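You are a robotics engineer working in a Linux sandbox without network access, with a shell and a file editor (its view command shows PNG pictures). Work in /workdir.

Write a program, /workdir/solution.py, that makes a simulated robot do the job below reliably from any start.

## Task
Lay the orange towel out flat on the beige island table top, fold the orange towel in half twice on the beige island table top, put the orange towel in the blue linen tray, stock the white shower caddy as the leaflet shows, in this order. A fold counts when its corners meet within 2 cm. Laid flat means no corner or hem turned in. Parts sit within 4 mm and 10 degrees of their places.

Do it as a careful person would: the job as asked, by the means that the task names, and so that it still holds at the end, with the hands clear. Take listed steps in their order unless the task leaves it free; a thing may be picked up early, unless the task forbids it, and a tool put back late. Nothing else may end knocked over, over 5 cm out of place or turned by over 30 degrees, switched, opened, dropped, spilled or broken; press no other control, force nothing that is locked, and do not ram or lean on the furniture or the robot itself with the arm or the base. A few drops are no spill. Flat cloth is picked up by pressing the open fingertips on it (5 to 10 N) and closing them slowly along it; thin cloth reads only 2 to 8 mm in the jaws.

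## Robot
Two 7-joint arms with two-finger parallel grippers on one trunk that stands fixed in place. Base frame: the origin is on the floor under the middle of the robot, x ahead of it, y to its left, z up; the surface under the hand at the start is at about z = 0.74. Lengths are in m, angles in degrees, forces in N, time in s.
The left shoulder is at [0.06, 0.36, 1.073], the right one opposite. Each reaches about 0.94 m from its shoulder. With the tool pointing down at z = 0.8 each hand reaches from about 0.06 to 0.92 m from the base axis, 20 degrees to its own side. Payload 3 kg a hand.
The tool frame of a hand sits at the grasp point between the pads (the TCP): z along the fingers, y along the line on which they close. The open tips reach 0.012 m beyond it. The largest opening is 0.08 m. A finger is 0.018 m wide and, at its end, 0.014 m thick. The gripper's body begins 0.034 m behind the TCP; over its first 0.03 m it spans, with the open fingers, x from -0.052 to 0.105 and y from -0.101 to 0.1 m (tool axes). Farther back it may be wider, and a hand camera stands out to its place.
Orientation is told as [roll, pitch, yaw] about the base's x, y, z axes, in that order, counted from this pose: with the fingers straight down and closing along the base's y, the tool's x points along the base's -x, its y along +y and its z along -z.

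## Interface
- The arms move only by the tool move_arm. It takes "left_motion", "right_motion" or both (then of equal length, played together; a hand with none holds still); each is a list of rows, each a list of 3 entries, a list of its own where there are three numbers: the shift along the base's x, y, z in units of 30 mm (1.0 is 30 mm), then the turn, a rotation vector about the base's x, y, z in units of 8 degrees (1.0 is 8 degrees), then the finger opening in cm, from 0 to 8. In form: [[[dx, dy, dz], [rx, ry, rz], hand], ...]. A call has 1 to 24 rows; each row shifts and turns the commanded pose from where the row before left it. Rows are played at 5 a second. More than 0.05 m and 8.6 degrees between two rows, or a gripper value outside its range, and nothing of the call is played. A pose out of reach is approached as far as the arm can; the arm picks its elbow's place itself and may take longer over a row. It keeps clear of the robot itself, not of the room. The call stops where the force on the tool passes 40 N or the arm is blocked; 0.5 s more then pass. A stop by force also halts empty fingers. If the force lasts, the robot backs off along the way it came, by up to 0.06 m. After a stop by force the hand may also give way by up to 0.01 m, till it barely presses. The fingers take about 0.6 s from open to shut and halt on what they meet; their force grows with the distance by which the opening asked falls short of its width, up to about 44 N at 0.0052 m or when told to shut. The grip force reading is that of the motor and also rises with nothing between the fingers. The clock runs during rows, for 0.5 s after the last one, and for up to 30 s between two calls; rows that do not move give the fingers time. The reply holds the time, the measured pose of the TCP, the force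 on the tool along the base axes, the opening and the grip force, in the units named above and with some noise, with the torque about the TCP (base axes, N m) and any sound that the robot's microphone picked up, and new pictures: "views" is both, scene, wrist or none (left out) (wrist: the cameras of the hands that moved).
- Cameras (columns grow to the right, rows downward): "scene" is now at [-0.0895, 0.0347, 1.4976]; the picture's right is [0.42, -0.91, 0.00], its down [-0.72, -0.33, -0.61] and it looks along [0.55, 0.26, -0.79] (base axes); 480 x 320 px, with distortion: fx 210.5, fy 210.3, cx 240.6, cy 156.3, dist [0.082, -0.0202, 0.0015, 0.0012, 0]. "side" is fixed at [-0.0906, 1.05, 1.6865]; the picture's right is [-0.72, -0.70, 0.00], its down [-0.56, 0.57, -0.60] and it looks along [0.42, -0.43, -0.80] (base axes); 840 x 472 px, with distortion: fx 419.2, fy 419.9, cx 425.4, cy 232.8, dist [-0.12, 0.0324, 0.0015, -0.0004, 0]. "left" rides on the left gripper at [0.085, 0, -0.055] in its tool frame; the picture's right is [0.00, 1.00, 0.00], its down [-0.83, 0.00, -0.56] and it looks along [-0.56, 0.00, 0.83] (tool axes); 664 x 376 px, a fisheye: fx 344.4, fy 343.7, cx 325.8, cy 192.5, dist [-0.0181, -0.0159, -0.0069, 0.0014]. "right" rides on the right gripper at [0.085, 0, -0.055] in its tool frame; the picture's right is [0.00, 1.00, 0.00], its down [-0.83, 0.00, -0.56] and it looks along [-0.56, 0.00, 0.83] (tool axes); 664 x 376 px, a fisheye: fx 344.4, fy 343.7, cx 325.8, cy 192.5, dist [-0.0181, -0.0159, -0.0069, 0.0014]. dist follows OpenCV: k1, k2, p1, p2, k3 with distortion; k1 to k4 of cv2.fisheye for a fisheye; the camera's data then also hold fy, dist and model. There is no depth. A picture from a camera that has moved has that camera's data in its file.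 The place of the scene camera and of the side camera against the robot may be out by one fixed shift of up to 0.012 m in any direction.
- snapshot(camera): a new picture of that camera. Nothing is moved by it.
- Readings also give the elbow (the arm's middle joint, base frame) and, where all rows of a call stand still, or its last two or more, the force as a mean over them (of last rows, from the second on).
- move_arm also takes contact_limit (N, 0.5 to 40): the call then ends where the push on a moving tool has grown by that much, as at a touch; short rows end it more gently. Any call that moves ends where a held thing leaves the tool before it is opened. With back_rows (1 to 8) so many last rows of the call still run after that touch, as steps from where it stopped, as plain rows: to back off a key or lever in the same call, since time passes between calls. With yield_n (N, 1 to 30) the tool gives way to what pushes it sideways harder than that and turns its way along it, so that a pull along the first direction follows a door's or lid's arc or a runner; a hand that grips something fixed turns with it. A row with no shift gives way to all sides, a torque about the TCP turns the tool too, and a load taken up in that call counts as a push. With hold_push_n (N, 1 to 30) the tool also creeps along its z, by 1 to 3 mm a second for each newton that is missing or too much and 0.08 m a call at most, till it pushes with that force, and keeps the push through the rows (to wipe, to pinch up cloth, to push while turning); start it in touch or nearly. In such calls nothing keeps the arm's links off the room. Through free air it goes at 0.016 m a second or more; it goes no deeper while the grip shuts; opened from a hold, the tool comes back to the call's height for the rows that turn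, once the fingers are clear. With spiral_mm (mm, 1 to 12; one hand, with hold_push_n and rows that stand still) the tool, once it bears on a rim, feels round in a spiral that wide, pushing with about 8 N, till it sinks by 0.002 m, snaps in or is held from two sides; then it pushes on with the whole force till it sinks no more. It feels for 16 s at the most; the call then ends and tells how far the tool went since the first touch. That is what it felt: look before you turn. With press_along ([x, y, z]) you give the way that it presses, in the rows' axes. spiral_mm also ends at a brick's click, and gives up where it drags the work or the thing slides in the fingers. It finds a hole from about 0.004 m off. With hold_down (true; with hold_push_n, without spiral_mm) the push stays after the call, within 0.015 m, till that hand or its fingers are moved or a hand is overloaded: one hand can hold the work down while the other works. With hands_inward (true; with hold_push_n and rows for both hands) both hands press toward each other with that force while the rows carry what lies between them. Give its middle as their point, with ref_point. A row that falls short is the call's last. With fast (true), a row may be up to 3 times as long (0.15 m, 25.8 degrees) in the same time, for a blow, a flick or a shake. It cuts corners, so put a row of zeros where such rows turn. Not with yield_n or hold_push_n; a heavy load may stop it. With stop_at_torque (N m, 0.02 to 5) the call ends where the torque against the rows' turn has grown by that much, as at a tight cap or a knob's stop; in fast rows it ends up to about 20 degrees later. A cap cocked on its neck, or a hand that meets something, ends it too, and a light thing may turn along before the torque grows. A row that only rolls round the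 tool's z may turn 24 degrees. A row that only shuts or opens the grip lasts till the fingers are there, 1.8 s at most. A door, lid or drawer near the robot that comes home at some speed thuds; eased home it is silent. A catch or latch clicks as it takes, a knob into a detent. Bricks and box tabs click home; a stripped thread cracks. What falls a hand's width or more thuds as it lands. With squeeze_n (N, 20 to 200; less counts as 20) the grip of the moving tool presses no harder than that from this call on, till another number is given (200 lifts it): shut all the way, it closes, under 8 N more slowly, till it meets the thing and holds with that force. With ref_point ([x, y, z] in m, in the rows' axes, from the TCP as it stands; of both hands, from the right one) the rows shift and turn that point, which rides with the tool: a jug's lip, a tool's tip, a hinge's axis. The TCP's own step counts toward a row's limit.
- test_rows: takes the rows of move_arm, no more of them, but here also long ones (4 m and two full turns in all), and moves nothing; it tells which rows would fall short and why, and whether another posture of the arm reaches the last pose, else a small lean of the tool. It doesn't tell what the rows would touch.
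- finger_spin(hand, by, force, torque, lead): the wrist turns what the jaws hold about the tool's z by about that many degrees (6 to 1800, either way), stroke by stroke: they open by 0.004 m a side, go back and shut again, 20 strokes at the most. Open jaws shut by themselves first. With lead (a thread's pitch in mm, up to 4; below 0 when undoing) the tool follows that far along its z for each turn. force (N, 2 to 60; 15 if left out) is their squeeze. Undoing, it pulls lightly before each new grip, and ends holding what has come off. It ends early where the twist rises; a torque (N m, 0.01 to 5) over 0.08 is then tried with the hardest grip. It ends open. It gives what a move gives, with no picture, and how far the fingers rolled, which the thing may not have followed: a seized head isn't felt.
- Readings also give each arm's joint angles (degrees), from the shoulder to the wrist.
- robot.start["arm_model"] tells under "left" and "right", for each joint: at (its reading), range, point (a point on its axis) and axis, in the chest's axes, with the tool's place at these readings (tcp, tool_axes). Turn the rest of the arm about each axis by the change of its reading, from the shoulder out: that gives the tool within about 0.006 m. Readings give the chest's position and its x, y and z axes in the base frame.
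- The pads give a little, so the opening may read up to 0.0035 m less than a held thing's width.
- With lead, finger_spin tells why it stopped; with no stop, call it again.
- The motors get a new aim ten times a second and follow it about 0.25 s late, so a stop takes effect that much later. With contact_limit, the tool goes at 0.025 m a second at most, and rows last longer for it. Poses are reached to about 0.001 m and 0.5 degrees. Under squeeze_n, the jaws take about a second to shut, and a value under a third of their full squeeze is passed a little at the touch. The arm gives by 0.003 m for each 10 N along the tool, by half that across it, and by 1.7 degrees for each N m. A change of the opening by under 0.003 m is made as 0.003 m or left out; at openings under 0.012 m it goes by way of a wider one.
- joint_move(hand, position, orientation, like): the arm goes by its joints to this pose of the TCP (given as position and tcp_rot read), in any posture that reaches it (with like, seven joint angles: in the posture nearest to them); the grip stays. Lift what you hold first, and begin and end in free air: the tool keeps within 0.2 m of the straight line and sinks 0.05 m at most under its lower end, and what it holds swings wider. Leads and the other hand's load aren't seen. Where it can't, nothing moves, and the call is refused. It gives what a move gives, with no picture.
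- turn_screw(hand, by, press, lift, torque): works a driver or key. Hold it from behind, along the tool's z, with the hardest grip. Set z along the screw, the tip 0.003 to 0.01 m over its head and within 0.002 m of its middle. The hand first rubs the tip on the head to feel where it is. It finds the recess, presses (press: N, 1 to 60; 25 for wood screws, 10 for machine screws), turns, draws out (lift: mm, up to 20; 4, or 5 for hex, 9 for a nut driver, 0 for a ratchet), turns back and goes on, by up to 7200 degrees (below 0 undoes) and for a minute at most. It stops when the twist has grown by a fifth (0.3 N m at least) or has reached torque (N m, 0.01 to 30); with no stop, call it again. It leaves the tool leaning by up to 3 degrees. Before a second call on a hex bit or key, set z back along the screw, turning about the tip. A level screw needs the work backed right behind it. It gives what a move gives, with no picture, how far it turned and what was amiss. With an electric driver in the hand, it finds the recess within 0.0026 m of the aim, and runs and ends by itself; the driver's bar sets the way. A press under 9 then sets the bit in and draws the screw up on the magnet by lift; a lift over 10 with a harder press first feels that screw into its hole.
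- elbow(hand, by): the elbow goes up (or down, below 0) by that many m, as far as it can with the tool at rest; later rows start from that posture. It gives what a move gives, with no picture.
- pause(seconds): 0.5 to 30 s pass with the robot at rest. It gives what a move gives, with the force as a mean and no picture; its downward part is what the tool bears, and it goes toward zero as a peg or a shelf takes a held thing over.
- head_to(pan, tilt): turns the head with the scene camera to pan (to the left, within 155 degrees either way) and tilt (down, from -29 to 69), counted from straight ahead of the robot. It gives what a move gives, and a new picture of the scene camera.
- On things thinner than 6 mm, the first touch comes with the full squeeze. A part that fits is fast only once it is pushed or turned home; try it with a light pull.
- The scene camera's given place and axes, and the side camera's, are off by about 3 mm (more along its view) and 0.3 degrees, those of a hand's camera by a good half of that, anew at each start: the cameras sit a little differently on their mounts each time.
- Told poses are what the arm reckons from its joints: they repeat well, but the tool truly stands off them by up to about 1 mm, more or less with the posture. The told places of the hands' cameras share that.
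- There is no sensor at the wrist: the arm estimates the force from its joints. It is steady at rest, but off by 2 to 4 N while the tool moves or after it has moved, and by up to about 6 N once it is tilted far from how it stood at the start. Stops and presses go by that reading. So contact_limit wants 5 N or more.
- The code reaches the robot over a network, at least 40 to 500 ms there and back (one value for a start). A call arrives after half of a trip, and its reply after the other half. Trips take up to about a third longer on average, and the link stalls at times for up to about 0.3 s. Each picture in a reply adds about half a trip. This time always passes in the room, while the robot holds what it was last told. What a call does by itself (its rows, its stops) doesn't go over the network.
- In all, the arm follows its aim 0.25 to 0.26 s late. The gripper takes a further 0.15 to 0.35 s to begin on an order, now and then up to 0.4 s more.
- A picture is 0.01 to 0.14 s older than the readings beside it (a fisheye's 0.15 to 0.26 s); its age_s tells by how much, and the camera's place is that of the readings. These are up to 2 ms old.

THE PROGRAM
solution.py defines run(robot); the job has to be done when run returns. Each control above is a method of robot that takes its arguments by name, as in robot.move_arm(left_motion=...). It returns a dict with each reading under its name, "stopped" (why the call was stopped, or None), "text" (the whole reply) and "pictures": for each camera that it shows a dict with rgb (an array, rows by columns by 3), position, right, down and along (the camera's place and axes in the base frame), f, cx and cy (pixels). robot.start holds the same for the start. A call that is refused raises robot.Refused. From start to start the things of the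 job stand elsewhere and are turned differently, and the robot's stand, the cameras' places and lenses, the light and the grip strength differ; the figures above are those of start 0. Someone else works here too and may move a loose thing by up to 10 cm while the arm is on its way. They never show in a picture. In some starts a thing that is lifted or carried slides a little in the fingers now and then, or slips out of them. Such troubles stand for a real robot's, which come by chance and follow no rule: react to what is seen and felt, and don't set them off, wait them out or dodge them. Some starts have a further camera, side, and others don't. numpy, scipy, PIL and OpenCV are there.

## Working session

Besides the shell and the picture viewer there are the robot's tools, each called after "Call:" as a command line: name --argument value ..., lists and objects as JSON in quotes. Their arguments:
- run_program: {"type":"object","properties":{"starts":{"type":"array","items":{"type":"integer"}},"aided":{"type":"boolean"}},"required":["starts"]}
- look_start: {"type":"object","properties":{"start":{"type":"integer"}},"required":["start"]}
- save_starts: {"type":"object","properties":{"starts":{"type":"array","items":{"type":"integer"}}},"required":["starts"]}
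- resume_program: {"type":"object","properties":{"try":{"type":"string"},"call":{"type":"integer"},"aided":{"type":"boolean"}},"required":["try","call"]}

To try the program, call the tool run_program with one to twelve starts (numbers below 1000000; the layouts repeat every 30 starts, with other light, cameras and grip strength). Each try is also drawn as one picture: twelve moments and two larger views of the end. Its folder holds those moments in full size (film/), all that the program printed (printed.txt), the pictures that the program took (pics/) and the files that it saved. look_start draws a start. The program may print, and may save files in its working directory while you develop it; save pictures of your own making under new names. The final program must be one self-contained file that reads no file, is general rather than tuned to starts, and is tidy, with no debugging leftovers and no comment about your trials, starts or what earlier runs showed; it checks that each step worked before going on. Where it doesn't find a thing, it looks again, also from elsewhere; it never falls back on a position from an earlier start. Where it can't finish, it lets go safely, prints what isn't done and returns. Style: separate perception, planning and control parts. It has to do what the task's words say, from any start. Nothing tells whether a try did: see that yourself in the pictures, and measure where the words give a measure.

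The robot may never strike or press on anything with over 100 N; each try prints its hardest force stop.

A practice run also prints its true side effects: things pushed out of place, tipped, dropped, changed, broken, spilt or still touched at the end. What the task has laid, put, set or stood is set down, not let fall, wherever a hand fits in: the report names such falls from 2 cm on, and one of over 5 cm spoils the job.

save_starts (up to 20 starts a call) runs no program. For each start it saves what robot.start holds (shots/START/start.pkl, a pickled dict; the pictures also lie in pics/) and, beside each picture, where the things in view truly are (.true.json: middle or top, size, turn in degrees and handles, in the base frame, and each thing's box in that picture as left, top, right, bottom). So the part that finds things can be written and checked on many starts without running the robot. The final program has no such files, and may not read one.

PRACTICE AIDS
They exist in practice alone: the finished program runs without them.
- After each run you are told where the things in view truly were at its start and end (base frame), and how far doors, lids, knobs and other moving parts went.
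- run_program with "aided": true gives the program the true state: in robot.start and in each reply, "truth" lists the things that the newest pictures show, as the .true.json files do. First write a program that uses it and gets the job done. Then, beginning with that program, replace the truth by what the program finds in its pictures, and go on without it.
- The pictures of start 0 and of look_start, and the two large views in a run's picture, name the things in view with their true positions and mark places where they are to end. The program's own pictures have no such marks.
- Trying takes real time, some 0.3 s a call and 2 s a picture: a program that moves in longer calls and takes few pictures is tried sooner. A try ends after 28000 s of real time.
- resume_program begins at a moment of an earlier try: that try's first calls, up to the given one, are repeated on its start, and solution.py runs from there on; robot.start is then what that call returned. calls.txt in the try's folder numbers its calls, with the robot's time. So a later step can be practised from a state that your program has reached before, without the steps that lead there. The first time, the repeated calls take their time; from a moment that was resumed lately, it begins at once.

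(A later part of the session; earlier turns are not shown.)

```bash
cd /workdir; sed -n 1,480p src/b_see.py
```

```text
# ======================================================================================================
# Perception
# ======================================================================================================

# Colours as directions and least strengths in the plane (log red/green, log blue/green), counted from
# the table's own beige, so that neither brightness nor colour cast matters.
COLOURS = {"pink": (3, 78, 0.155), "purple": (56, 90, 0.45), "blue": (108, 152, 0.40), "green": (192, 228, 0.40),
           "yellow": (256, 287, 0.33), "orange": (289, 340, 0.30)}
BEIGE = np.array([0.07, -0.17])


def commonest(pairs, guess, reach):
    """The commonest of the pairs of values that lie within reach of a guess."""
    counts, *edges = np.histogram2d(*pairs.T, 50, np.column_stack([guess - reach, guess + reach]))
    cell = np.unravel_index(ndimage.gaussian_filter(counts, 1.5).argmax(), counts.shape)
    return np.array([edge[index:index + 2].mean() for edge, index in zip(edges, cell)])


class View:
    """A picture of a hand camera, with its geometry and its colours."""

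    def __init__(self, picture, opening, mount=np.zeros(6), tone=None):
        self.rgb = np.asarray(picture["rgb"])
        u, _, vt = np.linalg.svd(np.array([picture["right"], picture["down"], picture["along"]], float))
        self.told = np.array(picture["position"], float), u @ vt
        self.focal = np.array([picture["f"], picture["fy"]])
        self.middle = np.array([picture["cx"], picture["cy"]])
        self.distortion = np.array(picture["dist"], float)
        self.remount(mount)
        self.usable, self.masks = self._usable(opening), {}
        self._measure_colours(tone)

    def remount(self, mount):
        """Correct the camera's told pose by a shift and a turn in its own axes."""
        place, axes = self.told
        self.place, self.axes = place + mount[:3] @ axes, turn(mount[3:]).T @ axes

    def _stretch(self, angle):
        square = np.minimum(angle, 1.35) ** 2
        return 1 + square * np.polyval(self.distortion[::-1], square)

    def _pixels(self, local):
        off_axis = np.hypot(local[..., 0], local[..., 1]) + 1e-12
        angle = np.arctan2(off_axis, local[..., 2])
        return local[..., :2] * (angle * self._stretch(angle) / off_axis)[..., None] * self.focal + self.middle

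    def project(self, points):
        return self._pixels((points - self.place) @ self.axes.T)

    def rays(self, pixels):
        flat = (pixels - self.middle) / self.focal
        radius = norm(flat) + 1e-12
        angle = radius
        for _ in range(8):
            angle = radius / self._stretch(angle)
        return np.concatenate([flat * (np.sin(angle) / radius)[..., None], np.cos(angle)[..., None]], -1) @ self.axes

    def on_level(self, pixels, z):
        rays = self.rays(pixels)
        return self.place + rays * ((z - self.place[2]) / np.minimum(rays[..., 2], -1e-3))[..., None]

    def sample(self, image, points):
        """Values of a one-channel image where the points appear; 0 outside the picture."""
        pixels = self.project(points)
        return ndimage.map_coordinates(image, [pixels[..., 1], pixels[..., 0]], np.float32, order=1)

    def shows(self, points, solids=()):
        """Which points lie in the picture with neither the fingers nor one of the solids before them."""
        return (self.sample(self.usable, points) > 0.99) & in_sight(points, self.place, solids)

    def _usable(self, opening):
        """The part of the picture that is not taken by the lens's rim or the hand's own fingers."""
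        height, width = self.rgb.shape[:2]
        columns, rows = np.meshgrid(np.arange(width), np.arange(height))
        usable = (norm((np.dstack([columns, rows]) - self.middle) / self.focal) < 1.0).astype(np.uint8)
        for side, section in itertools.product((-1, 1), FINGER):
            points = section.reshape(-1, 3) * (1, side, 1) + Y * side * opening / 2
            hull = cv2.convexHull(np.round(self._pixels((points - CAMERA_PLACE) @ CAMERA_AXES.T)).astype(np.int32))
            cv2.fillConvexPoly(usable, hull, 0)
        return cv2.erode(usable, np.ones((11, 11), np.uint8), borderType=cv2.BORDER_CONSTANT, borderValue=0)

    def _measure_colours(self, tone):
        """Count the colours from the table's; where little of it shows, from the tone that it had before."""
        smooth = cv2.GaussianBlur(self.rgb.astype(np.float32), (0, 0), 0.8) + 3
        self.grey = self.rgb.astype(np.float32).mean(2)
        chroma, bright = np.log(smooth[..., ::2] / smooth[..., 1:2]), (smooth[..., 1] > 100) & (self.usable > 0)
        self.tone = tone or (commonest(chroma[bright], BEIGE, 0.25), 180.0)
        table = (norm(chroma - self.tone[0]) < 0.05) & bright
        if table.sum() > 20000:
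            self.tone = np.median(chroma[table], 0), np.median(smooth[..., 1][table])
        self.chroma, self.light = chroma - self.tone[0], smooth[..., 1] / self.tone[1]
        self.strength = norm(self.chroma) * (smooth.max(2) > 35)
        self.hue = np.degrees(np.arctan2(self.chroma[..., 1], self.chroma[..., 0])) % 360

    def mask(self, colour):
        if colour not in self.masks:
            self.masks[colour] = self._mask(colour)
        return self.masks[colour]

    def _mask(self, colour):
        low, high, least = COLOURS[colour]
        mask = ((self.hue > low) & (self.hue < high) & (self.strength > least)).astype(np.uint8) & self.usable
        if colour == "pink":
            mask &= (self.hue < 50) | (cv2.dilate(self.mask("purple"), np.ones((15, 15), np.uint8)) == 0)
        return cv2.morphologyEx(mask, cv2.MORPH_OPEN, np.ones((3, 3), np.uint8))

    def bare_table(self):
        return ((self.strength < 0.11) & (self.chroma[..., 1] < 0.06) & (self.light > 0.5)).astype(np.uint8) & self.usable

    def bare_board(self):
        return ((np.abs(self.hue - 152) < 22) & (np.abs(self.strength - 0.17) < 0.07) & (self.light > 0.4)) * self.usable


class Plan:
    """A level grid over the table, for laying pictures out as if seen from straight above."""

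    def __init__(self, low, high, step, z):
        self.low, self.step = np.array(low[:2], float), step
        self.points = lattice(np.arange(low[0], high[0], step), np.arange(low[1], high[1], step), [z])[:, :, 0]

    def share(self, views, image_of):
        """For each cell: the share of the views seeing it that mark it, and the number that see it."""
        seen = sum(view.sample(view.usable, self.points) for view in views)
        marked = sum(view.sample(image_of(view), self.points) for view in views)
        return marked / np.maximum(seen, 0.5), seen

    def place(self, cells):
        """Places of (column, row) pairs, the way OpenCV gives them."""
        return self.low + np.asarray(cells, float)[..., ::-1] * self.step

    def lookup(self, image, points):
        cells = (np.asarray(points)[..., :2] - self.low) / self.step
        return ndimage.map_coordinates(image.astype(np.float32), [cells[..., 0], cells[..., 1]], order=1)


# ---- The towel, the tray and the table's edge --------------------------------------------------------

Corner = namedtuple("Corner", "tip inward flaw")


def largest_patch(view, colour):
    """The pixels round the largest patch of a colour."""
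    mask = view.mask(colour)
    if mask.sum() > 500:
        mask = mask & (view.strength > 0.45 * np.percentile(view.strength[mask > 0], 60))
    pixels = max(cv2.findContours(mask, cv2.RETR_EXTERNAL, cv2.CHAIN_APPROX_NONE)[0], key=cv2.contourArea, default=None)
    if pixels is None or cv2.contourArea(pixels) < 1200:
        raise Trouble(f"no large {colour} thing is in view")
    return pixels[:, 0]


class Outline:
    """The rim of the largest patch of a colour, laid on a level, as points 1 mm apart that run to the left."""

    def __init__(self, view, colour, z):
        self.view, pixels = view, largest_patch(view, colour)
        points = view.on_level(ndimage.gaussian_filter1d(pixels.astype(float), 1.2, axis=0, mode="wrap"), z).clip(-2, 2)
        hidden = cv2.dilate(1 - view.usable, np.ones((7, 7), np.uint8))[pixels[:, 1], pixels[:, 0]]
        run = np.append(0, np.cumsum(norm(np.diff(points, axis=0))))
        marks = np.arange(0, run[-1], 0.001)
        self.points = np.column_stack([np.interp(marks, run, column) for column in points.T])
        self.hidden = np.interp(marks, run, hidden) > 0
        self.area = np.cross(self.points, np.roll(self.points, -1, 0))[:, 2].sum() / 2
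        if self.area < 0:
            self.points, self.hidden, self.area = self.points[::-1], self.hidden[::-1], -self.area
        self.middle = (self.points.min(0) + self.points.max(0)) / 2

    def _opening(self, near, far):
        """At each point: the angle between the rim's chords from near to far mm on either side, and its bisector."""
        ahead, behind = (unit(np.roll(self.points, side * far, 0) - np.roll(self.points, side * near, 0)) for side in (-1, 1))
        return np.degrees(np.arctan2(np.cross(ahead, behind)[:, 2], (ahead * behind).sum(1))) % 360, ahead + behind

    def corners(self):
        """The pointed places, those first that look most like a true corner of the cloth."""
        angles, inward = self._opening(0, 30)
        flaws = np.abs(self._opening(16, 36)[0] - 89) + np.abs(self._opening(4, 16)[0] - 96)
        pointed = (angles == ndimage.minimum_filter1d(angles, 60, mode="wrap")) & (angles < 150)
        pointed &= ~ndimage.maximum_filter1d(self.hidden, 30, mode="wrap")
        return [Corner(self.points[index], heading(inward[index]), flaws[index])
                for index in sorted(np.nonzero(pointed)[0], key=flaws.__getitem__)]


class Rectangle:
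    """The rectangle whose sides follow an outline; its x is the axis nearest to the base's x."""

    def __init__(self, outline):
        angle = wrap(cv2.minAreaRect(outline.points[:, :2].astype(np.float32))[2], 90)
        for _ in range(3):
            self.rotation = turn(angle * Z)
            local = (outline.points @ self.rotation)[:, :2]
            low, high = local.min(0), local.max(0)
            self.extent = high - low
            shares = (local - (low + high) / 2) / self.extent
            sides, slopes = [], []
            for axis, sign in itertools.product((0, 1), (-1, 1)):
                side = local[(sign * shares[:, axis] > 0.2) & (np.abs(shares[:, 1 - axis]) < 0.38)]
                if len(side) < 20:
                    raise Trouble("the outline is no rectangle")
                sides.append(np.median(side[:, axis]))
                slopes.append(np.polyfit(side[:, 1 - axis], side[:, axis], 1)[0] * (1 if axis else -1))
            angle += np.degrees(np.average(slopes, weights=np.repeat(self.extent[::-1] ** 2, 2)))
        self.yaw, sides = heading(self.rotation[:, 0]), np.reshape(sides, (2, 2))
        self.size = sides[:, 1] - sides[:, 0]
        self.middle = self.rotation @ at_height(sides.mean(1), outline.middle[2])
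        self.corners = self.middle + np.array([at_height(self.size / 2 * signs, 0) for signs in
                                               ((-1, -1), (1, -1), (1, 1), (-1, 1))]) @ self.rotation.T
        self.corner_gaps = norm(self.corners[:, None] - outline.points).min(1)
        self.bulge = np.abs(Solid(self.middle, (*self.size / 2, 1), self.rotation).distance(outline.points)).max()
        self.whole = not outline.hidden.any()


def hanging_length(view, held):
    """How far the towel hangs down from the point where it is held, seen from its side."""
    try:
        rays = view.rays(largest_patch(view, "orange").astype(float))
    except Trouble:
        return 0.25
    heights = view.place[2] + rays[:, 2] * abs(held[1] - view.place[1]) / np.maximum(np.abs(rays[:, 1]), 0.05)
    return float(np.clip(held[2] - heights.min(), 0.25, np.hypot(TOWEL_LENGTH, TOWEL_WIDTH) - 0.025))


def front_edge(view, tray):
    """The x at which the table begins, from the step from the dark floor to the beige top before the tray."""
    front = tray.corners[:, 0].min()
    plan = Plan((front - 0.16, tray.middle[1] - 0.05), (front - 0.008, tray.middle[1] + 0.3), 0.001, TABLE_Z)
    seen = view.sample(view.usable, plan.points) > 0.99
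    rises = np.diff(view.sample(view.light, plan.points), axis=0) * (seen[1:] & seen[:-1])
    rises = ndimage.gaussian_filter1d(np.median(rises, 1), 1.5)
    if rises.max() < 0.02:
        raise Trouble("the table's front edge is not in view")
    return plan.points[rises.argmax(), 0, 0]


# ---- The items for the caddy -------------------------------------------------------------------------

def colour_patches(view, colour, distance=None):
    """The labels of the patches of a colour small enough to be (part of) an item, and the mask of the larger ones."""
    _, labels, stats, centres = cv2.connectedComponentsWithStats(view.mask(colour))
    distance = distance or norm(view.on_level(centres, BOARD_Z + 0.03) - view.place)
    index = np.arange(len(stats), dtype=np.int32)
    large = (stats[:, 2:4].max(1) / view.focal[0] * distance > 0.16) & (index > 0)
    return (index * (~large & (stats[:, 4] >= 12))).take(labels), large.astype(np.uint8).take(labels)


class Silhouette:
    """An item's coloured part in one view, as planes through the camera that touch it all round.

    It is made of the patches that lie mostly within a margin of where the given points appear.
    """

    def __init__(self, view, item, points, margin):
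        self.view, self.normals = view, np.empty((0, 3))
        distance = norm(points.mean(0) - view.place)
        labels, self.merged = colour_patches(view, item.colour, distance)
        self.mask = (labels > 0).astype(np.uint8)
        rows, columns = np.nonzero(self.mask)
        rays, index = view.rays(np.stack([columns, rows], -1).astype(float)), labels[rows, columns]
        close = (rays @ unit(points - view.place).T).max(1) > np.cos(margin / distance)
        rays = rays[(np.bincount(index, close) > 0.6 * np.bincount(index))[index]]
        if len(rays) < 40:
            return
        ahead = unit(rays.mean(0))
        across = unit(np.cross(ahead, view.axes[1]))
        angles = np.radians(np.arange(0, 360, 10.0))[:, None]
        outward = np.cos(angles) * across + np.sin(angles) * np.cross(ahead, across)
        slopes = (rays / (rays @ ahead)[:, None] @ outward.T).max(0) + 0.2 / view.focal[0]
        self.normals = unit(outward - slopes[:, None] * ahead)


def fit_pose(item, pose, silhouettes, freedoms, others, spreads=(0.003, 0.0)):
    """Move a pose till the item's hull touches the planes of the silhouettes.

    Each row of freedoms is a shift and a turn by one standard deviation.  Returns the pose and the
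    misfit, from 0 (all planes are touched) to 1.
    """
    amounts, moved, misfit = np.zeros(len(freedoms)), pose, 1.0
    for spread in spreads:
        hull = carried(item.hull, moved)
        hiding = [*others, *(part.placed(moved) for part in item.trim)]
        planes = []
        for silhouette in silhouettes:
            view = silhouette.view
            normals = silhouette.normals[view.shows(hull, hiding)[(hull @ silhouette.normals.T).argmax(0)]]
            noise = np.full(len(normals), 0.0002 + 0.8 * norm(moved[0] - view.place) / view.focal[0])
            planes.append(np.column_stack([normals, normals @ view.place, noise]))
        planes = np.vstack(planes)
        if len(planes) < 8:
            return moved, 1.0
        normals, offsets, noise = planes[:, :3], planes[:, 3], planes[:, 4]
        for _ in range(6):
            arms = item.hull @ moved[1].T
            arms = arms[(arms @ normals.T).argmax(0)]
            gaps = ((arms + moved[0]) * normals).sum(1) - offsets
            slopes = np.hstack([normals, np.radians(np.cross(arms, normals))]) @ freedoms.T
            weights = 1 / (spread ** 2 + noise ** 2 + gaps ** 2)
            amounts -= np.linalg.solve(slopes.T * weights @ slopes + np.eye(len(amounts)),
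                                       slopes.T @ (weights * gaps) + amounts)
            motion = amounts @ freedoms
            moved = pose[0] + motion[:3], turn(motion[3:]) @ pose[1]
        misfit = np.mean(gaps ** 2 / (gaps ** 2 + 4 * noise ** 2))
    return moved, misfit


def paint_misfit(item, pose, silhouettes, others):
    """Share of the item's visible surface that lacks the colour, or has it where the label should be."""
    spots, normals = carried(item.spots, pose), item.spot_normals @ pose[1].T
    hiding = [*others, *(part.placed(pose) for part in item.trim)]
    wrong = []
    for silhouette in silhouettes:
        view = silhouette.view
        seen = ((unit(view.place - spots) * normals).sum(1) > 0.35) & view.shows(spots, hiding)
        seen &= view.sample(silhouette.merged, spots) < 0.5
        wrong.extend((view.sample(silhouette.mask, spots[seen]) > 0.5) != item.spot_tinted[seen])
    return np.mean(wrong) if wrong else 0.0


def bristle_texture(item, pose, views):
    """How strongly the brightness ripples along the strip where the bristles would be."""
    strip = lattice(np.arange(-0.026, 0.026, 0.0013), [0.0], item.height / 2 - np.array([0.003, 0.005, 0.007]))
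    strip = carried(strip[:, 0], pose) + Z * 0.005
    ripples = [np.median(np.abs(np.diff(np.log(view.sample(view.grey, strip).mean(1) + 10), 2)))
               for view in views if view.shows(strip.reshape(-1, 3)).all()]
    return np.mean(ripples) if ripples else 0.0


def is_upright(pose, within=3.0):
    return pose[1][2, 2] > np.cos(np.radians(within))


def levelled(item, rotation):
    """The nearest rotation in which the item rests on level ground."""
    up = rotation[2]
    if item.round:
        level = Z if up[2] > 0.7 else unit(up * (1, 1, 0))
    else:
        level = np.sign(up) * (np.abs(up) == np.abs(up).max())
    axis = np.cross(rotation @ level, Z)
    return turn(unit(axis) * np.degrees(np.arcsin(norm(axis)))) @ rotation


def resting(item, place, rotation, ground):
    return at_height(place, ground + item.reach_down(rotation)), rotation


SLIDING = np.diag([0.03, 0.03, 0, 0, 0, 30])[[0, 1, 5]]
LEANING = np.diag([0.03, 0.03, 0.002, 10, 10, 30])
SINKING = np.diag([0.001, 0.001, 0.02, 1.5, 1.5, 1.0])
COCKING = np.diag([0.01, 0.001, 0.02, 2.0, 20.0, 1.0])
SLIPPING = np.diag([0.006, 0.0005, 0.006, 0.2, 10.0, 0.2])


def along_axes(freedoms, rotation):
    """Freedoms that are told along the axes of a frame, in the base's axes."""
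    return np.hstack([freedoms[:, :3] @ rotation.T, freedoms[:, 3:] @ rotation.T])


def settle(item, pose, silhouettes, others, grounds):
    """The best fit with the item level on one of the grounds, or leaning on the board's edge."""
    rotation = levelled(item, pose[1])
    level, misfit = min((fit_pose(item, resting(item, pose[0], rotation, ground), silhouettes, SLIDING, others)
                         for ground in grounds), key=lambda fit: fit[1])
    leaning = fit_pose(item, level, silhouettes, LEANING, others)[0]
    leaning, leaning_misfit = fit_pose(item, resting(item, *leaning, TABLE_Z), silhouettes, LEANING, others)
    tilt = norm(turn_between(levelled(item, leaning[1]), leaning[1]))
    proof = 0.06 if not item.round and abs(rotation[2, 1]) < 0.5 else 0.2
    return (leaning, leaning_misfit) if 5 < tilt < 35 and leaning_misfit < misfit - proof else (level, misfit)


def silhouettes_at(item, pose, views, margin=0.02):
    return [Silhouette(view, item, carried(item.spots[::3], pose), margin) for view in views]


def support(silhouettes):
    return sum(len(silhouette.normals) > 0 for silhouette in silhouettes)


def refine_item(item, pose, views, others):
    """The item's pose if the views, and the last one in particular, show it near the given one; else None."""
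    silhouettes = silhouettes_at(item, pose, views)
    if pose[0][2] - item.reach_down(pose[1]) > BOARD_Z + 0.003:
        found, misfit = fit_pose(item, pose, silhouettes, LEANING * (1, 1, 3, 0.3, 0.3, 0.1), others)
    else:
        found, misfit = settle(item, pose, silhouettes, others, (TABLE_Z, BOARD_Z))
    sound = misfit < 0.45 and max(paint_misfit(item, found, some, others) for some in (silhouettes, silhouettes[-1:])) < 0.3
    return found if sound and norm(found[0] - pose[0]) < 0.02 else None


def has_left(item, pose, view, others):
    """Whether the view has the item's place in plain sight, and the item is not there."""
    spots = carried(item.spots[item.spot_tinted], pose)
    return view.shows(spots, others).mean() > 0.8 and view.sample(view.mask(item.colour), spots).mean() < 0.15


def held_pose(item, pose, grip, view):
    """The pose of the item between the fingers: the given one, unless the view shows a slip; None if it shows neither."""
    silhouettes = silhouettes_at(item, pose, [view], 0.025)
    found, misfit = fit_pose(item, pose, silhouettes, along_axes(SLIPPING, grip[1]), [], (0.006, 0.002, 0.0))
    if misfit < 0.35 and norm(carried(item.skin, found) - carried(item.skin, pose)).max() > 0.009:
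        return found
    return pose if paint_misfit(item, pose, silhouettes, []) < 0.3 else None


def pose_in_pocket(item, caddy, views, others):
    """The pose of an item that stands in its pocket, home or not, upright or cocked; None if it does not show there."""
    home = seat(item, caddy)
    silhouettes = silhouettes_at(item, raised(home, 0.01), views)
    tries = [(raised(home, height), SINKING, 0.0) for height in (0.0, 0.015)]
    tries += [((home[0] + Z * 0.015, home[1] @ turn(tilt * Y)), along_axes(COCKING, home[1]), 0.25)
              for tilt in (() if item.round else (-25, 25))]
    fits = []
    for start, freedoms, doubt in tries:
        found, misfit = fit_pose(item, start, silhouettes, freedoms, others)
        fits.append((misfit + paint_misfit(item, found, silhouettes, others) + doubt, found))
    misfit, found = min(fits, key=lambda fit: fit[0])
    return found if misfit < 0.8 and norm((found[0] - home[0])[:2]) < 0.012 else None


def is_home(item, pose, caddy, within):
    return pose is not None and pose[0][2] < seat(item, caddy)[0][2] + within and is_upright(pose, 8)


def likely_places(item, views, low, high):
    """The places that lie close to a patch of the item's colour in the most views."""
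    points = lattice(np.arange(low[0], high[0], 0.008), np.arange(low[1], high[1], 0.008),
                     np.arange(TABLE_Z + 0.012, BOARD_Z + item.height * 0.7, 0.01)).reshape(-1, 3)
    scores = np.zeros(len(points))
    for view in views:
        labels, large = colour_patches(view, item.colour)
        apart = view.sample(ndimage.distance_transform_edt(labels == 0), points) * norm(points - view.place) / view.focal[0]
        scores += view.sample(view.usable & (1 - large), points) * (np.exp(-(apart / 0.02) ** 2) - 0.25) * labels.any()
    places = []
    while len(places) < 3 and scores.max() > 1.0:
        near = norm(points - points[scores.argmax()]) < 0.06
        places.append(points[near & (scores > 0.8 * scores.max())].mean(0))
        scores[near] = 0
    return places


def find_item(item, views, low, high, others, grounds):
    """Search the region for an item in any of the ways in which it can rest; returns the misfit and the pose."""
    best = 0.8, None
    for place in likely_places(item, views, low, high):
        silhouettes = [Silhouette(view, item, place[None], item.height * 0.9) for view in views]
        if support(silhouettes) < 2:
            continue
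        fits = []
        for rest, ground in itertools.product(item.rests, grounds(place)):
            for yaw in range(0, 180 if not item.round else 360 if rest[2, 2] < 0.5 else 1, 45):
                start = resting(item, place, turn(yaw * Z) @ rest, ground)
                pose, misfit = fit_pose(item, start, silhouettes, SLIDING, others, (0.012, 0.003))
                fits.append((misfit + paint_misfit(item, pose, silhouettes, others), pose))
        for _, start in sorted(fits, key=lambda fit: fit[0])[:3]:
            silhouettes = silhouettes_at(item, start, views)
            pose, misfit = settle(item, start, silhouettes, others, grounds(start[0]))
            misfit += paint_misfit(item, pose, silhouettes, others) + 1 / max(1, support(silhouettes)) ** 2
            if misfit < best[0] and (pose[0][:2] > low[:2]).all() and (pose[0][:2] < high[:2]).all():
                best = misfit, pose if item.round else top_side_up(item, pose, views)
        if best[0] < 0.35:
            break
    return best


def find_items(items, views, low, high, caddy, board, fixed):
    """The poses of those items that show.  The poorly fitting ones are sought again, with the others hiding them."""
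    def grounds(place):
        on_caddy = caddy_solid(caddy).distance(at_height(place, CADDY_TOP_Z)) < 0.015
        off_board = Solid(board.centre, board.half + Z, board.rotation).distance(place)
        return ([TABLE_Z] * bool(off_board > -0.025) + [BOARD_Z] * bool(off_board < 0.025)
                + [CADDY_TOP_Z - POCKET_DEPTH, CADDY_TOP_Z] * bool(on_caddy))

    fits = {item: (np.inf, None) for item in items}
    for good_enough in (0.0, 0.35):
        for item in sorted(items, key=lambda each: fits[each][0]):
            if fits[item][0] > good_enough:
                others = [solid for other, (misfit, pose) in fits.items() if other is not item and misfit < 0.6
                          for solid in other.solids(pose)]
                fits[item] = find_item(item, views, low, high, fixed + others, grounds)
    return {item: pose for item, (_, pose) in fits.items() if pose is not None}
```

```bash
cd /workdir; sed -n 480,620p src/b_see.py; cat src/c_plan.py
```

```text
def top_side_up(item, pose, views):
    """Of the two poses that give a block the same silhouettes, the one with its top at the right end."""
    flipped = pose[0] - pose[1][:, 2] * item.bristles, pose[1] @ turn(180 * Y)
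    if abs(pose[1][2, 2]) > 0.7:
        return pose if pose[1][2, 2] > 0 else flipped
    return max(pose, flipped, key=lambda either: bristle_texture(item, either, views) if item.bristles else 0)


# ---- The caddy ---------------------------------------------------------------------------------------

def caddy_rims():
    """Points on the edges of the caddy's top, in its frame, and at each the direction that leads off the top."""
    def box(middle, half, spacing, sense):
        return [(middle + out * side * (out @ half) + along * shift, out * side * sense)
                for out, along in ((X, Y), (Y, X)) for side in (-1, 1)
                for shift in np.linspace(-1, 1, int(2 * along @ half / spacing)) * (along @ half - 0.005)]

    rims = box(np.zeros(3), CADDY_SIZE / 2, 0.011, 1)
    for item in ITEMS:
        middle, half = at_height(item.pocket, 0), at_height(item.size[1::-1] / 2 + POCKET_PLAY, 0)
        spokes = map(toward, range(0, 360, 15))
        rims += [(middle + spoke * half[0], -spoke) for spoke in spokes] if item.round else box(middle, half, 0.0055, -1)
    return np.swapaxes(rims, 0, 1)


RIM_POINTS, RIM_INWARD = caddy_rims()


def spot_caddy(views, low, high):
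    """Rough pose of the caddy, by matching its white top and dark pockets; None if nothing matches."""
    plan = Plan(low, high, 0.003, CADDY_TOP_Z)
    whiteness = plan.share(views, lambda view: np.clip(view.light - 2 * view.strength, 0, 1.3) * view.usable)[0]
    cells = lattice(*[np.arange(-38, 39) * plan.step] * 2, [0.0])[:, :, 0]
    holes = [Solid(at_height(item.pocket, 0), (*(item.size[1::-1] / 2 + POCKET_PLAY), 1), round_=item.round)
             for item in ITEMS]
    best = 0.45, None
    for yaw in range(-90, 91, 5):
        local = cells @ turn(yaw * Z)
        outside = Solid((0, 0, 0), (*CADDY_SIZE[:2] / 2, 1)).distance(local)
        white = (outside < 0) & (clearance(local, holes) > 0)
        template = np.where(outside < 0.006, white - white[outside < 0.006].mean(), 0).astype(np.float32)
        scores = cv2.matchTemplate(whiteness.astype(np.float32), template, cv2.TM_CCORR) / (template ** 2).sum()
        _, score, _, cell = cv2.minMaxLoc(scores)
        if score > best[0] * 0.5 and (best[1] is None or score > best[0]):
            best = score, (at_height(plan.place(np.array(cell) + 38), CADDY_TOP_Z), turn(yaw * Z))
    return best[1]


def find_board(views, caddy):
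    """The board that the caddy stands on, square to it, as a solid."""
    plan = Plan((-0.32, -0.32), (0.32, 0.32), 0.002, 0.0)
    plan.points = carried(plan.points, (at_height(caddy[0], BOARD_Z), caddy[1]))
    votes = plan.share(views, View.bare_board)[0] - plan.share(views, View.bare_table)[0]
    votes[caddy_solid(caddy).distance(plan.points) < 0.005] = 1
    template = np.ones(np.round(BOARD_SIZE[:2] / plan.step).astype(int), np.float32)
    _, score, _, cell = cv2.minMaxLoc(cv2.matchTemplate(votes.astype(np.float32), template, cv2.TM_CCORR))
    if score < 0.3 * template.size:
        raise Trouble("the board under the caddy does not show")
    middle = at_height(plan.place(cell) + (BOARD_SIZE[:2] - plan.step) / 2, BOARD_Z - BOARD_SIZE[2] / 2 - CADDY_TOP_Z)
    return Solid(middle, BOARD_SIZE / 2).placed(caddy)


def free_spots(views, low, high):
    """Places on the table, and how far from each the views show nothing but bare table."""
    plan = Plan(low, high, 0.005, TABLE_Z)
    share, seen = plan.share(views, View.bare_table)
    bare = np.pad(ndimage.median_filter((share * seen > 0.9) & (share > 0.3), 3), 1)
    radii = ndimage.distance_transform_edt(bare)[1:-1, 1:-1] * plan.step
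    return plan.points[::4, ::4].reshape(-1, 3), radii[::4, ::4].ravel()


def rim_pixels(view, caddy, others, search):
    """Which rim points the view shows as a step from bright to dark, and the pixels of these steps."""
    points, inward = carried(RIM_POINTS, caddy), RIM_INWARD @ caddy[1].T
    step = 0.00025
    offsets = np.arange(-search - 0.001, search + 0.001, step)
    lines = points[:, None] + inward[:, None] * offsets[:, None]
    drops = -ndimage.gaussian_filter1d(view.sample(view.grey, lines), 0.0006 / step, axis=1, order=1, mode="nearest")
    peak = drops[:, 4:-4].argmax(1) + 4
    before, top, after = (drops[np.arange(len(peak)), peak + shift] for shift in (-1, 0, 1))
    offset = offsets[peak] + step * np.clip(0.5 * (before - after) / np.minimum(before - 2 * top + after, -1e-6), -1, 1)
    found = points + inward * offset[:, None]
    good = (top > 2.0) & (top >= np.maximum(before, after)) & (view.sample(view.strength, found) < 0.3)
    for shift in (-0.002, 0.002):
        good &= view.shows(found + inward * shift, others)
    return np.nonzero(good)[0], view.project(found[good])


def rims_in_sight(view, caddy, others):
    return view.shows(carried(RIM_POINTS + RIM_INWARD * 0.002, caddy), others).sum()


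def fit_caddy(caddy, views, others, mount, calibrate=False):
    """Refine the caddy's pose on its rims and, if asked, the camera's mount with it.

    Returns the pose and the mount, or None if the rims are not where they should be.
    """
    scale = np.array([0.02, 0.02, 10, 0.0003] + [0.0015] * 3 + [0.2] * 3)
    start, first_mount = caddy, mount

    def apply(amounts):
        change = np.pad(amounts, (0, 10 - len(amounts))) * scale
        for view in views:
            view.remount(first_mount + change[4:])
        return (start[0] + at_height(change, 0), turn(change[2] * Z) @ start[1]), first_mount + change[4:], change[3]

    def gaps(amounts, rims):
        (middle, rotation), _, bloom = apply(amounts)
        return np.concatenate([(((view.on_level(pixels, middle[2]) - middle) @ rotation - RIM_POINTS[index])
                                * RIM_INWARD[index]).sum(1) - bloom for view, (index, pixels) in zip(views, rims)])

    def costs(amounts, rims, spread):
        return np.concatenate([np.arcsinh(gaps(amounts, rims) / spread), amounts])

    amounts = np.zeros(10 if calibrate else 4)
    for search, spread in ((0.007, 0.002), (0.003, 0.0007), (0.0015, 0.0004)):
        rims = [rim_pixels(view, caddy, others, search) for view in views]
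        if sum(len(index) for index, _ in rims) < 20:
            break
        amounts = optimize.least_squares(costs, amounts, args=(rims, spread), diff_step=1e-4, max_nfev=15).x
        caddy, mount, _ = apply(amounts)
    else:
        expected = sum(rims_in_sight(view, caddy, others) for view in views)
        if (np.abs(gaps(amounts, rims)) < 0.0008).sum() > max(18, 0.45 * expected):
            return caddy, mount
    apply(amounts * 0)
    return None


# ======================================================================================================
# Planning
# ======================================================================================================

SHOULDERS = {LEFT: np.array([0.06, 0.36, 1.073]), RIGHT: np.array([0.06, -0.36, 1.073])}
INWARD = {LEFT: -1, RIGHT: 1}
OTHER = {LEFT: RIGHT, RIGHT: LEFT}
SHORTEST_SPAN, LONGEST_SPAN = 0.245, 0.70
MOST_TWIST = 152.0
SIGHT_ANGLE = 23.0


# ---- What the arms can reach -------------------------------------------------------------------------

def span(hand, pose):
    """The distance from the shoulder to the wrist that a pose asks for."""
    along = pose[1][:, 2]
    back = SHOULDERS[hand] - (pose[0] - 0.207 * along)
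    return np.hypot(back @ along, norm(np.cross(back, along)) - 0.088)


def wrist_bend(hand, pose):
    """The angle of the sixth joint that a pose asks for while the elbow stands upright."""
    along = pose[1][:, 2]
    back = pose[0] - 0.207 * along - SHOULDERS[hand]
    outward = unit(back * (1, 1, 0))
    slope = np.arctan2(along[2], along @ outward)
    ahead, up = back @ outward + 0.088 * np.sin(slope), back[2] - 0.088 * np.cos(slope)
    length = np.hypot(ahead, up)
    forearm = np.arctan2(up, ahead) - np.arccos(np.clip((0.393 ** 2 - 0.327 ** 2 + length ** 2) / (0.786 * length), -1, 1))
    return np.degrees(forearm - slope) - 12


def middle_yaw(hand, place):
    """The yaw at which the last joint stands in the middle of its range."""
    return heading(place - SHOULDERS[hand]) + 45 * INWARD[hand]


def lean_and_yaw(hand, pose):
    """A pose's rotation as a lean (a rotation vector) after a yaw that the wrist reaches without a full turn."""
    along = pose[1][:, 2]
    lean = unit(np.cross(-Z, along)) * np.degrees(np.arccos(np.clip(-along[2], -1, 1)))
    middle = middle_yaw(hand, pose[0])
    return lean, middle + wrap(heading(-(turn(-lean) @ pose[1])[:, 0]) - middle)


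def strain(hand, pose):
    """By how many m the pose stretches or cramps the arm too much; 0 if it is in easy reach."""
    length = span(hand, pose)
    return max(0.0, length - LONGEST_SPAN, SHORTEST_SPAN - length)


def twist(hand, pose):
    return abs(lean_and_yaw(hand, pose)[1] - middle_yaw(hand, pose[0]))


def eased(hand, place, yaw):
    """The pose at a place that leans least, away from the shoulder or toward it, and is in easy reach."""
    middle = middle_yaw(hand, place)
    upright = tool(middle + np.clip(wrap(yaw - middle), -MOST_TWIST, MOST_TWIST))
    axis = unit(np.cross(-Z, place - SHOULDERS[hand]))
    poses = ((place, turn(axis * lean) @ upright) for lean in sorted(range(-50, 61, 2), key=abs))
    return min(poses, key=lambda pose: strain(hand, pose))


def pressing(hand, place, yaw, freedom=45):
    """A pose in reach with both fingertips level, as near as can be to upright at that yaw."""
    def cost(option):
        pose = place, tool(yaw + option[0], option[1])
        return abs(option[0]) / 30 + abs(option[1]) / 15 + 300 * strain(hand, pose) + max(0, twist(hand, pose) - MOST_TWIST)

    change, pitch = min(itertools.product(range(-freedom, freedom + 1, 15), range(-25, 41, 5)), key=cost)
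    return place, tool(yaw + change, pitch)


def apart(middle, gap, splay=0.0):
    """Poses of both hands at the ends of a line along y, facing each other and turned by splay to the robot."""
    return {hand: eased(hand, middle - Y * side * gap / 2, side * (90 + angle))
            for (hand, side), angle in zip(INWARD.items(), np.broadcast_to(splay, 2))}


def along_crease(middle, gap, pitch=0.0, yaw=0.0):
    """Poses of both hands on a crease, their fingers pitched toward the robot as far as both arms allow."""
    line = toward(yaw + 90)

    def poses(option):
        return {hand: (middle - line * side * gap / 2, turn(line * option[0]) @ tool(yaw + 90 * side, -lean))
                for (hand, side), lean in zip(INWARD.items(), option[1:])}

    def cost(option):
        return abs(option[0] - pitch) + 0.7 * sum(option[1:]) + 3000 * sum(strain(*each) for each in poses(option).items())

    return poses(min(itertools.product(np.arange(-20, 56, 5), (3, 9, 15), (3, 9, 15)), key=cost))


def viewpoint(hand, target, yaw, distance, slant=0.0):
    """A pose whose camera has the target in the clear part of its picture, seen as steeply as reach allows."""
    def pose(angle):
        rotation = tool(yaw, SIGHT_ANGLE - angle)
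        return target - rotation @ (turn(-SIGHT_ANGLE * Y) @ Z * distance + CAMERA_PLACE), rotation

    return min(map(pose, np.arange(slant, slant + 45, 3)), key=lambda either: strain(hand, either))


def rows_between(hand, start, end, count):
    """So many poses from after start up to end; the wrist goes the way round that it can."""
    (lean0, yaw0), (lean1, yaw1) = lean_and_yaw(hand, start), lean_and_yaw(hand, end)
    return [(start[0] + (end[0] - start[0]) * share, turn(lean0 + (lean1 - lean0) * share) @ tool(yaw0 + (yaw1 - yaw0) * share))
            for share in np.arange(1, count + 1) / count]


def rows_needed(hand, start, end, step, angle_step):
    """How many rows it takes to keep each within the step and the angle step."""
    poses = [start, *rows_between(hand, start, end, 6)]
    angle = 6 * max(norm(turn_between(a[1], b[1])) for a, b in zip(poses, poses[1:]))
    return max(1, int(np.ceil(max(norm(end[0] - start[0]) / step, angle / angle_step))))


class Table:
    """Where the work goes on: the front edge, the tray, and the free lane for the towel to the tray's left."""

    def __init__(self, edge, tray):
        self.edge, self.tray = edge, tray
        self.lane = tray.corners[:, 1].max() + TOWEL_WIDTH / 2 + 0.028

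    def spot(self, ahead, aside, z):
        """The point so far beyond the front edge and to the left of the lane's middle."""
        return np.array([self.edge + ahead, self.lane + aside, z])

    def is_free(self, place):
        """Whether the fingers can press down there: on the table beside the tray, or well inside the tray."""
        in_tray = Solid(self.tray.middle, (*TRAY_SIZE / 2, 1), self.tray.rotation).distance(place) < -0.06
        return in_tray or place[0] > self.edge - 0.008 and place[1] > self.lane - 0.165

    def rest(self, hand):
        """A pose that keeps the hand out of the lane and out of the other camera's way."""
        return eased(hand, self.spot(0.14, -0.33 * INWARD[hand], 1.02), 45 * INWARD[hand])


# ---- The towel ---------------------------------------------------------------------------------------

def corner_grasp(hand, corner, change=0.0):
    """The pose that pinches up a ridge along a corner's bisector, or turned from it by so much."""
    place = at_height(corner.tip + toward(corner.inward) * 0.034, TABLE_Z + 0.015)
    return pressing(hand, place, corner.inward + change, 0 if change else 45)


def first_hold(outline, table):
    """The hand and the place by which to pick the towel up: the cleanest corner in reach, or else its middle."""
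    for corner in (*outline.corners(), Corner(outline.points[::50].mean(0), 0.0, np.inf)):
        for hand in sorted(INWARD, key=lambda either: INWARD[either] * (corner.tip[1] - table.lane + 0.08)):
            if table.is_free(corner.tip) and not strain(hand, corner_grasp(hand, corner)):
                return hand, corner
    raise Trouble("no part of the towel is in reach")


def flat_sheet(outline):
    """The outline's rectangle if it has the towel's full size, with straight sides and no corner turned in."""
    try:
        sheet = Rectangle(outline)
    except Trouble:
        return None
    full = np.abs(sheet.size - (TOWEL_LENGTH, TOWEL_WIDTH - 0.005)).max() < 0.012
    return sheet if full and sheet.bulge < 0.012 and sheet.corner_gaps.max() < 0.009 else None


def folded_sheet(outline, size, slack):
    """The outline's rectangle; it has the given size only if the layers lie true on each other."""
    sheet = Rectangle(outline)
    if (sheet.size - size).max() > slack or (size - sheet.size).max() > 0.025 or sheet.bulge > 0.012 + slack:
        raise Trouble(f"the layers do not meet: the towel measures {np.round(sheet.extent, 3)} m")
    return sheet


def short_hem(outline, inward, table):
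    """Two clean corners, by hand, that end a short hem from which the cloth lies toward that heading."""
    corners = [corner for corner in outline.corners() if corner.flaw < 35 and table.is_free(corner.tip)]
    for left, right in itertools.permutations(corners, 2):
        hem = {LEFT: left, RIGHT: right}
        line = left.tip - right.tip
        if 0.23 < norm(line) < 0.315 and abs(heading(line) - 90) < 30 and all(
                abs(wrap(corner.inward - heading(toward(inward) + Y * INWARD[hand]))) < 35
                and not strain(hand, corner_grasp(hand, corner))
                for hand, corner in hem.items()):
            return hem
    return None
```

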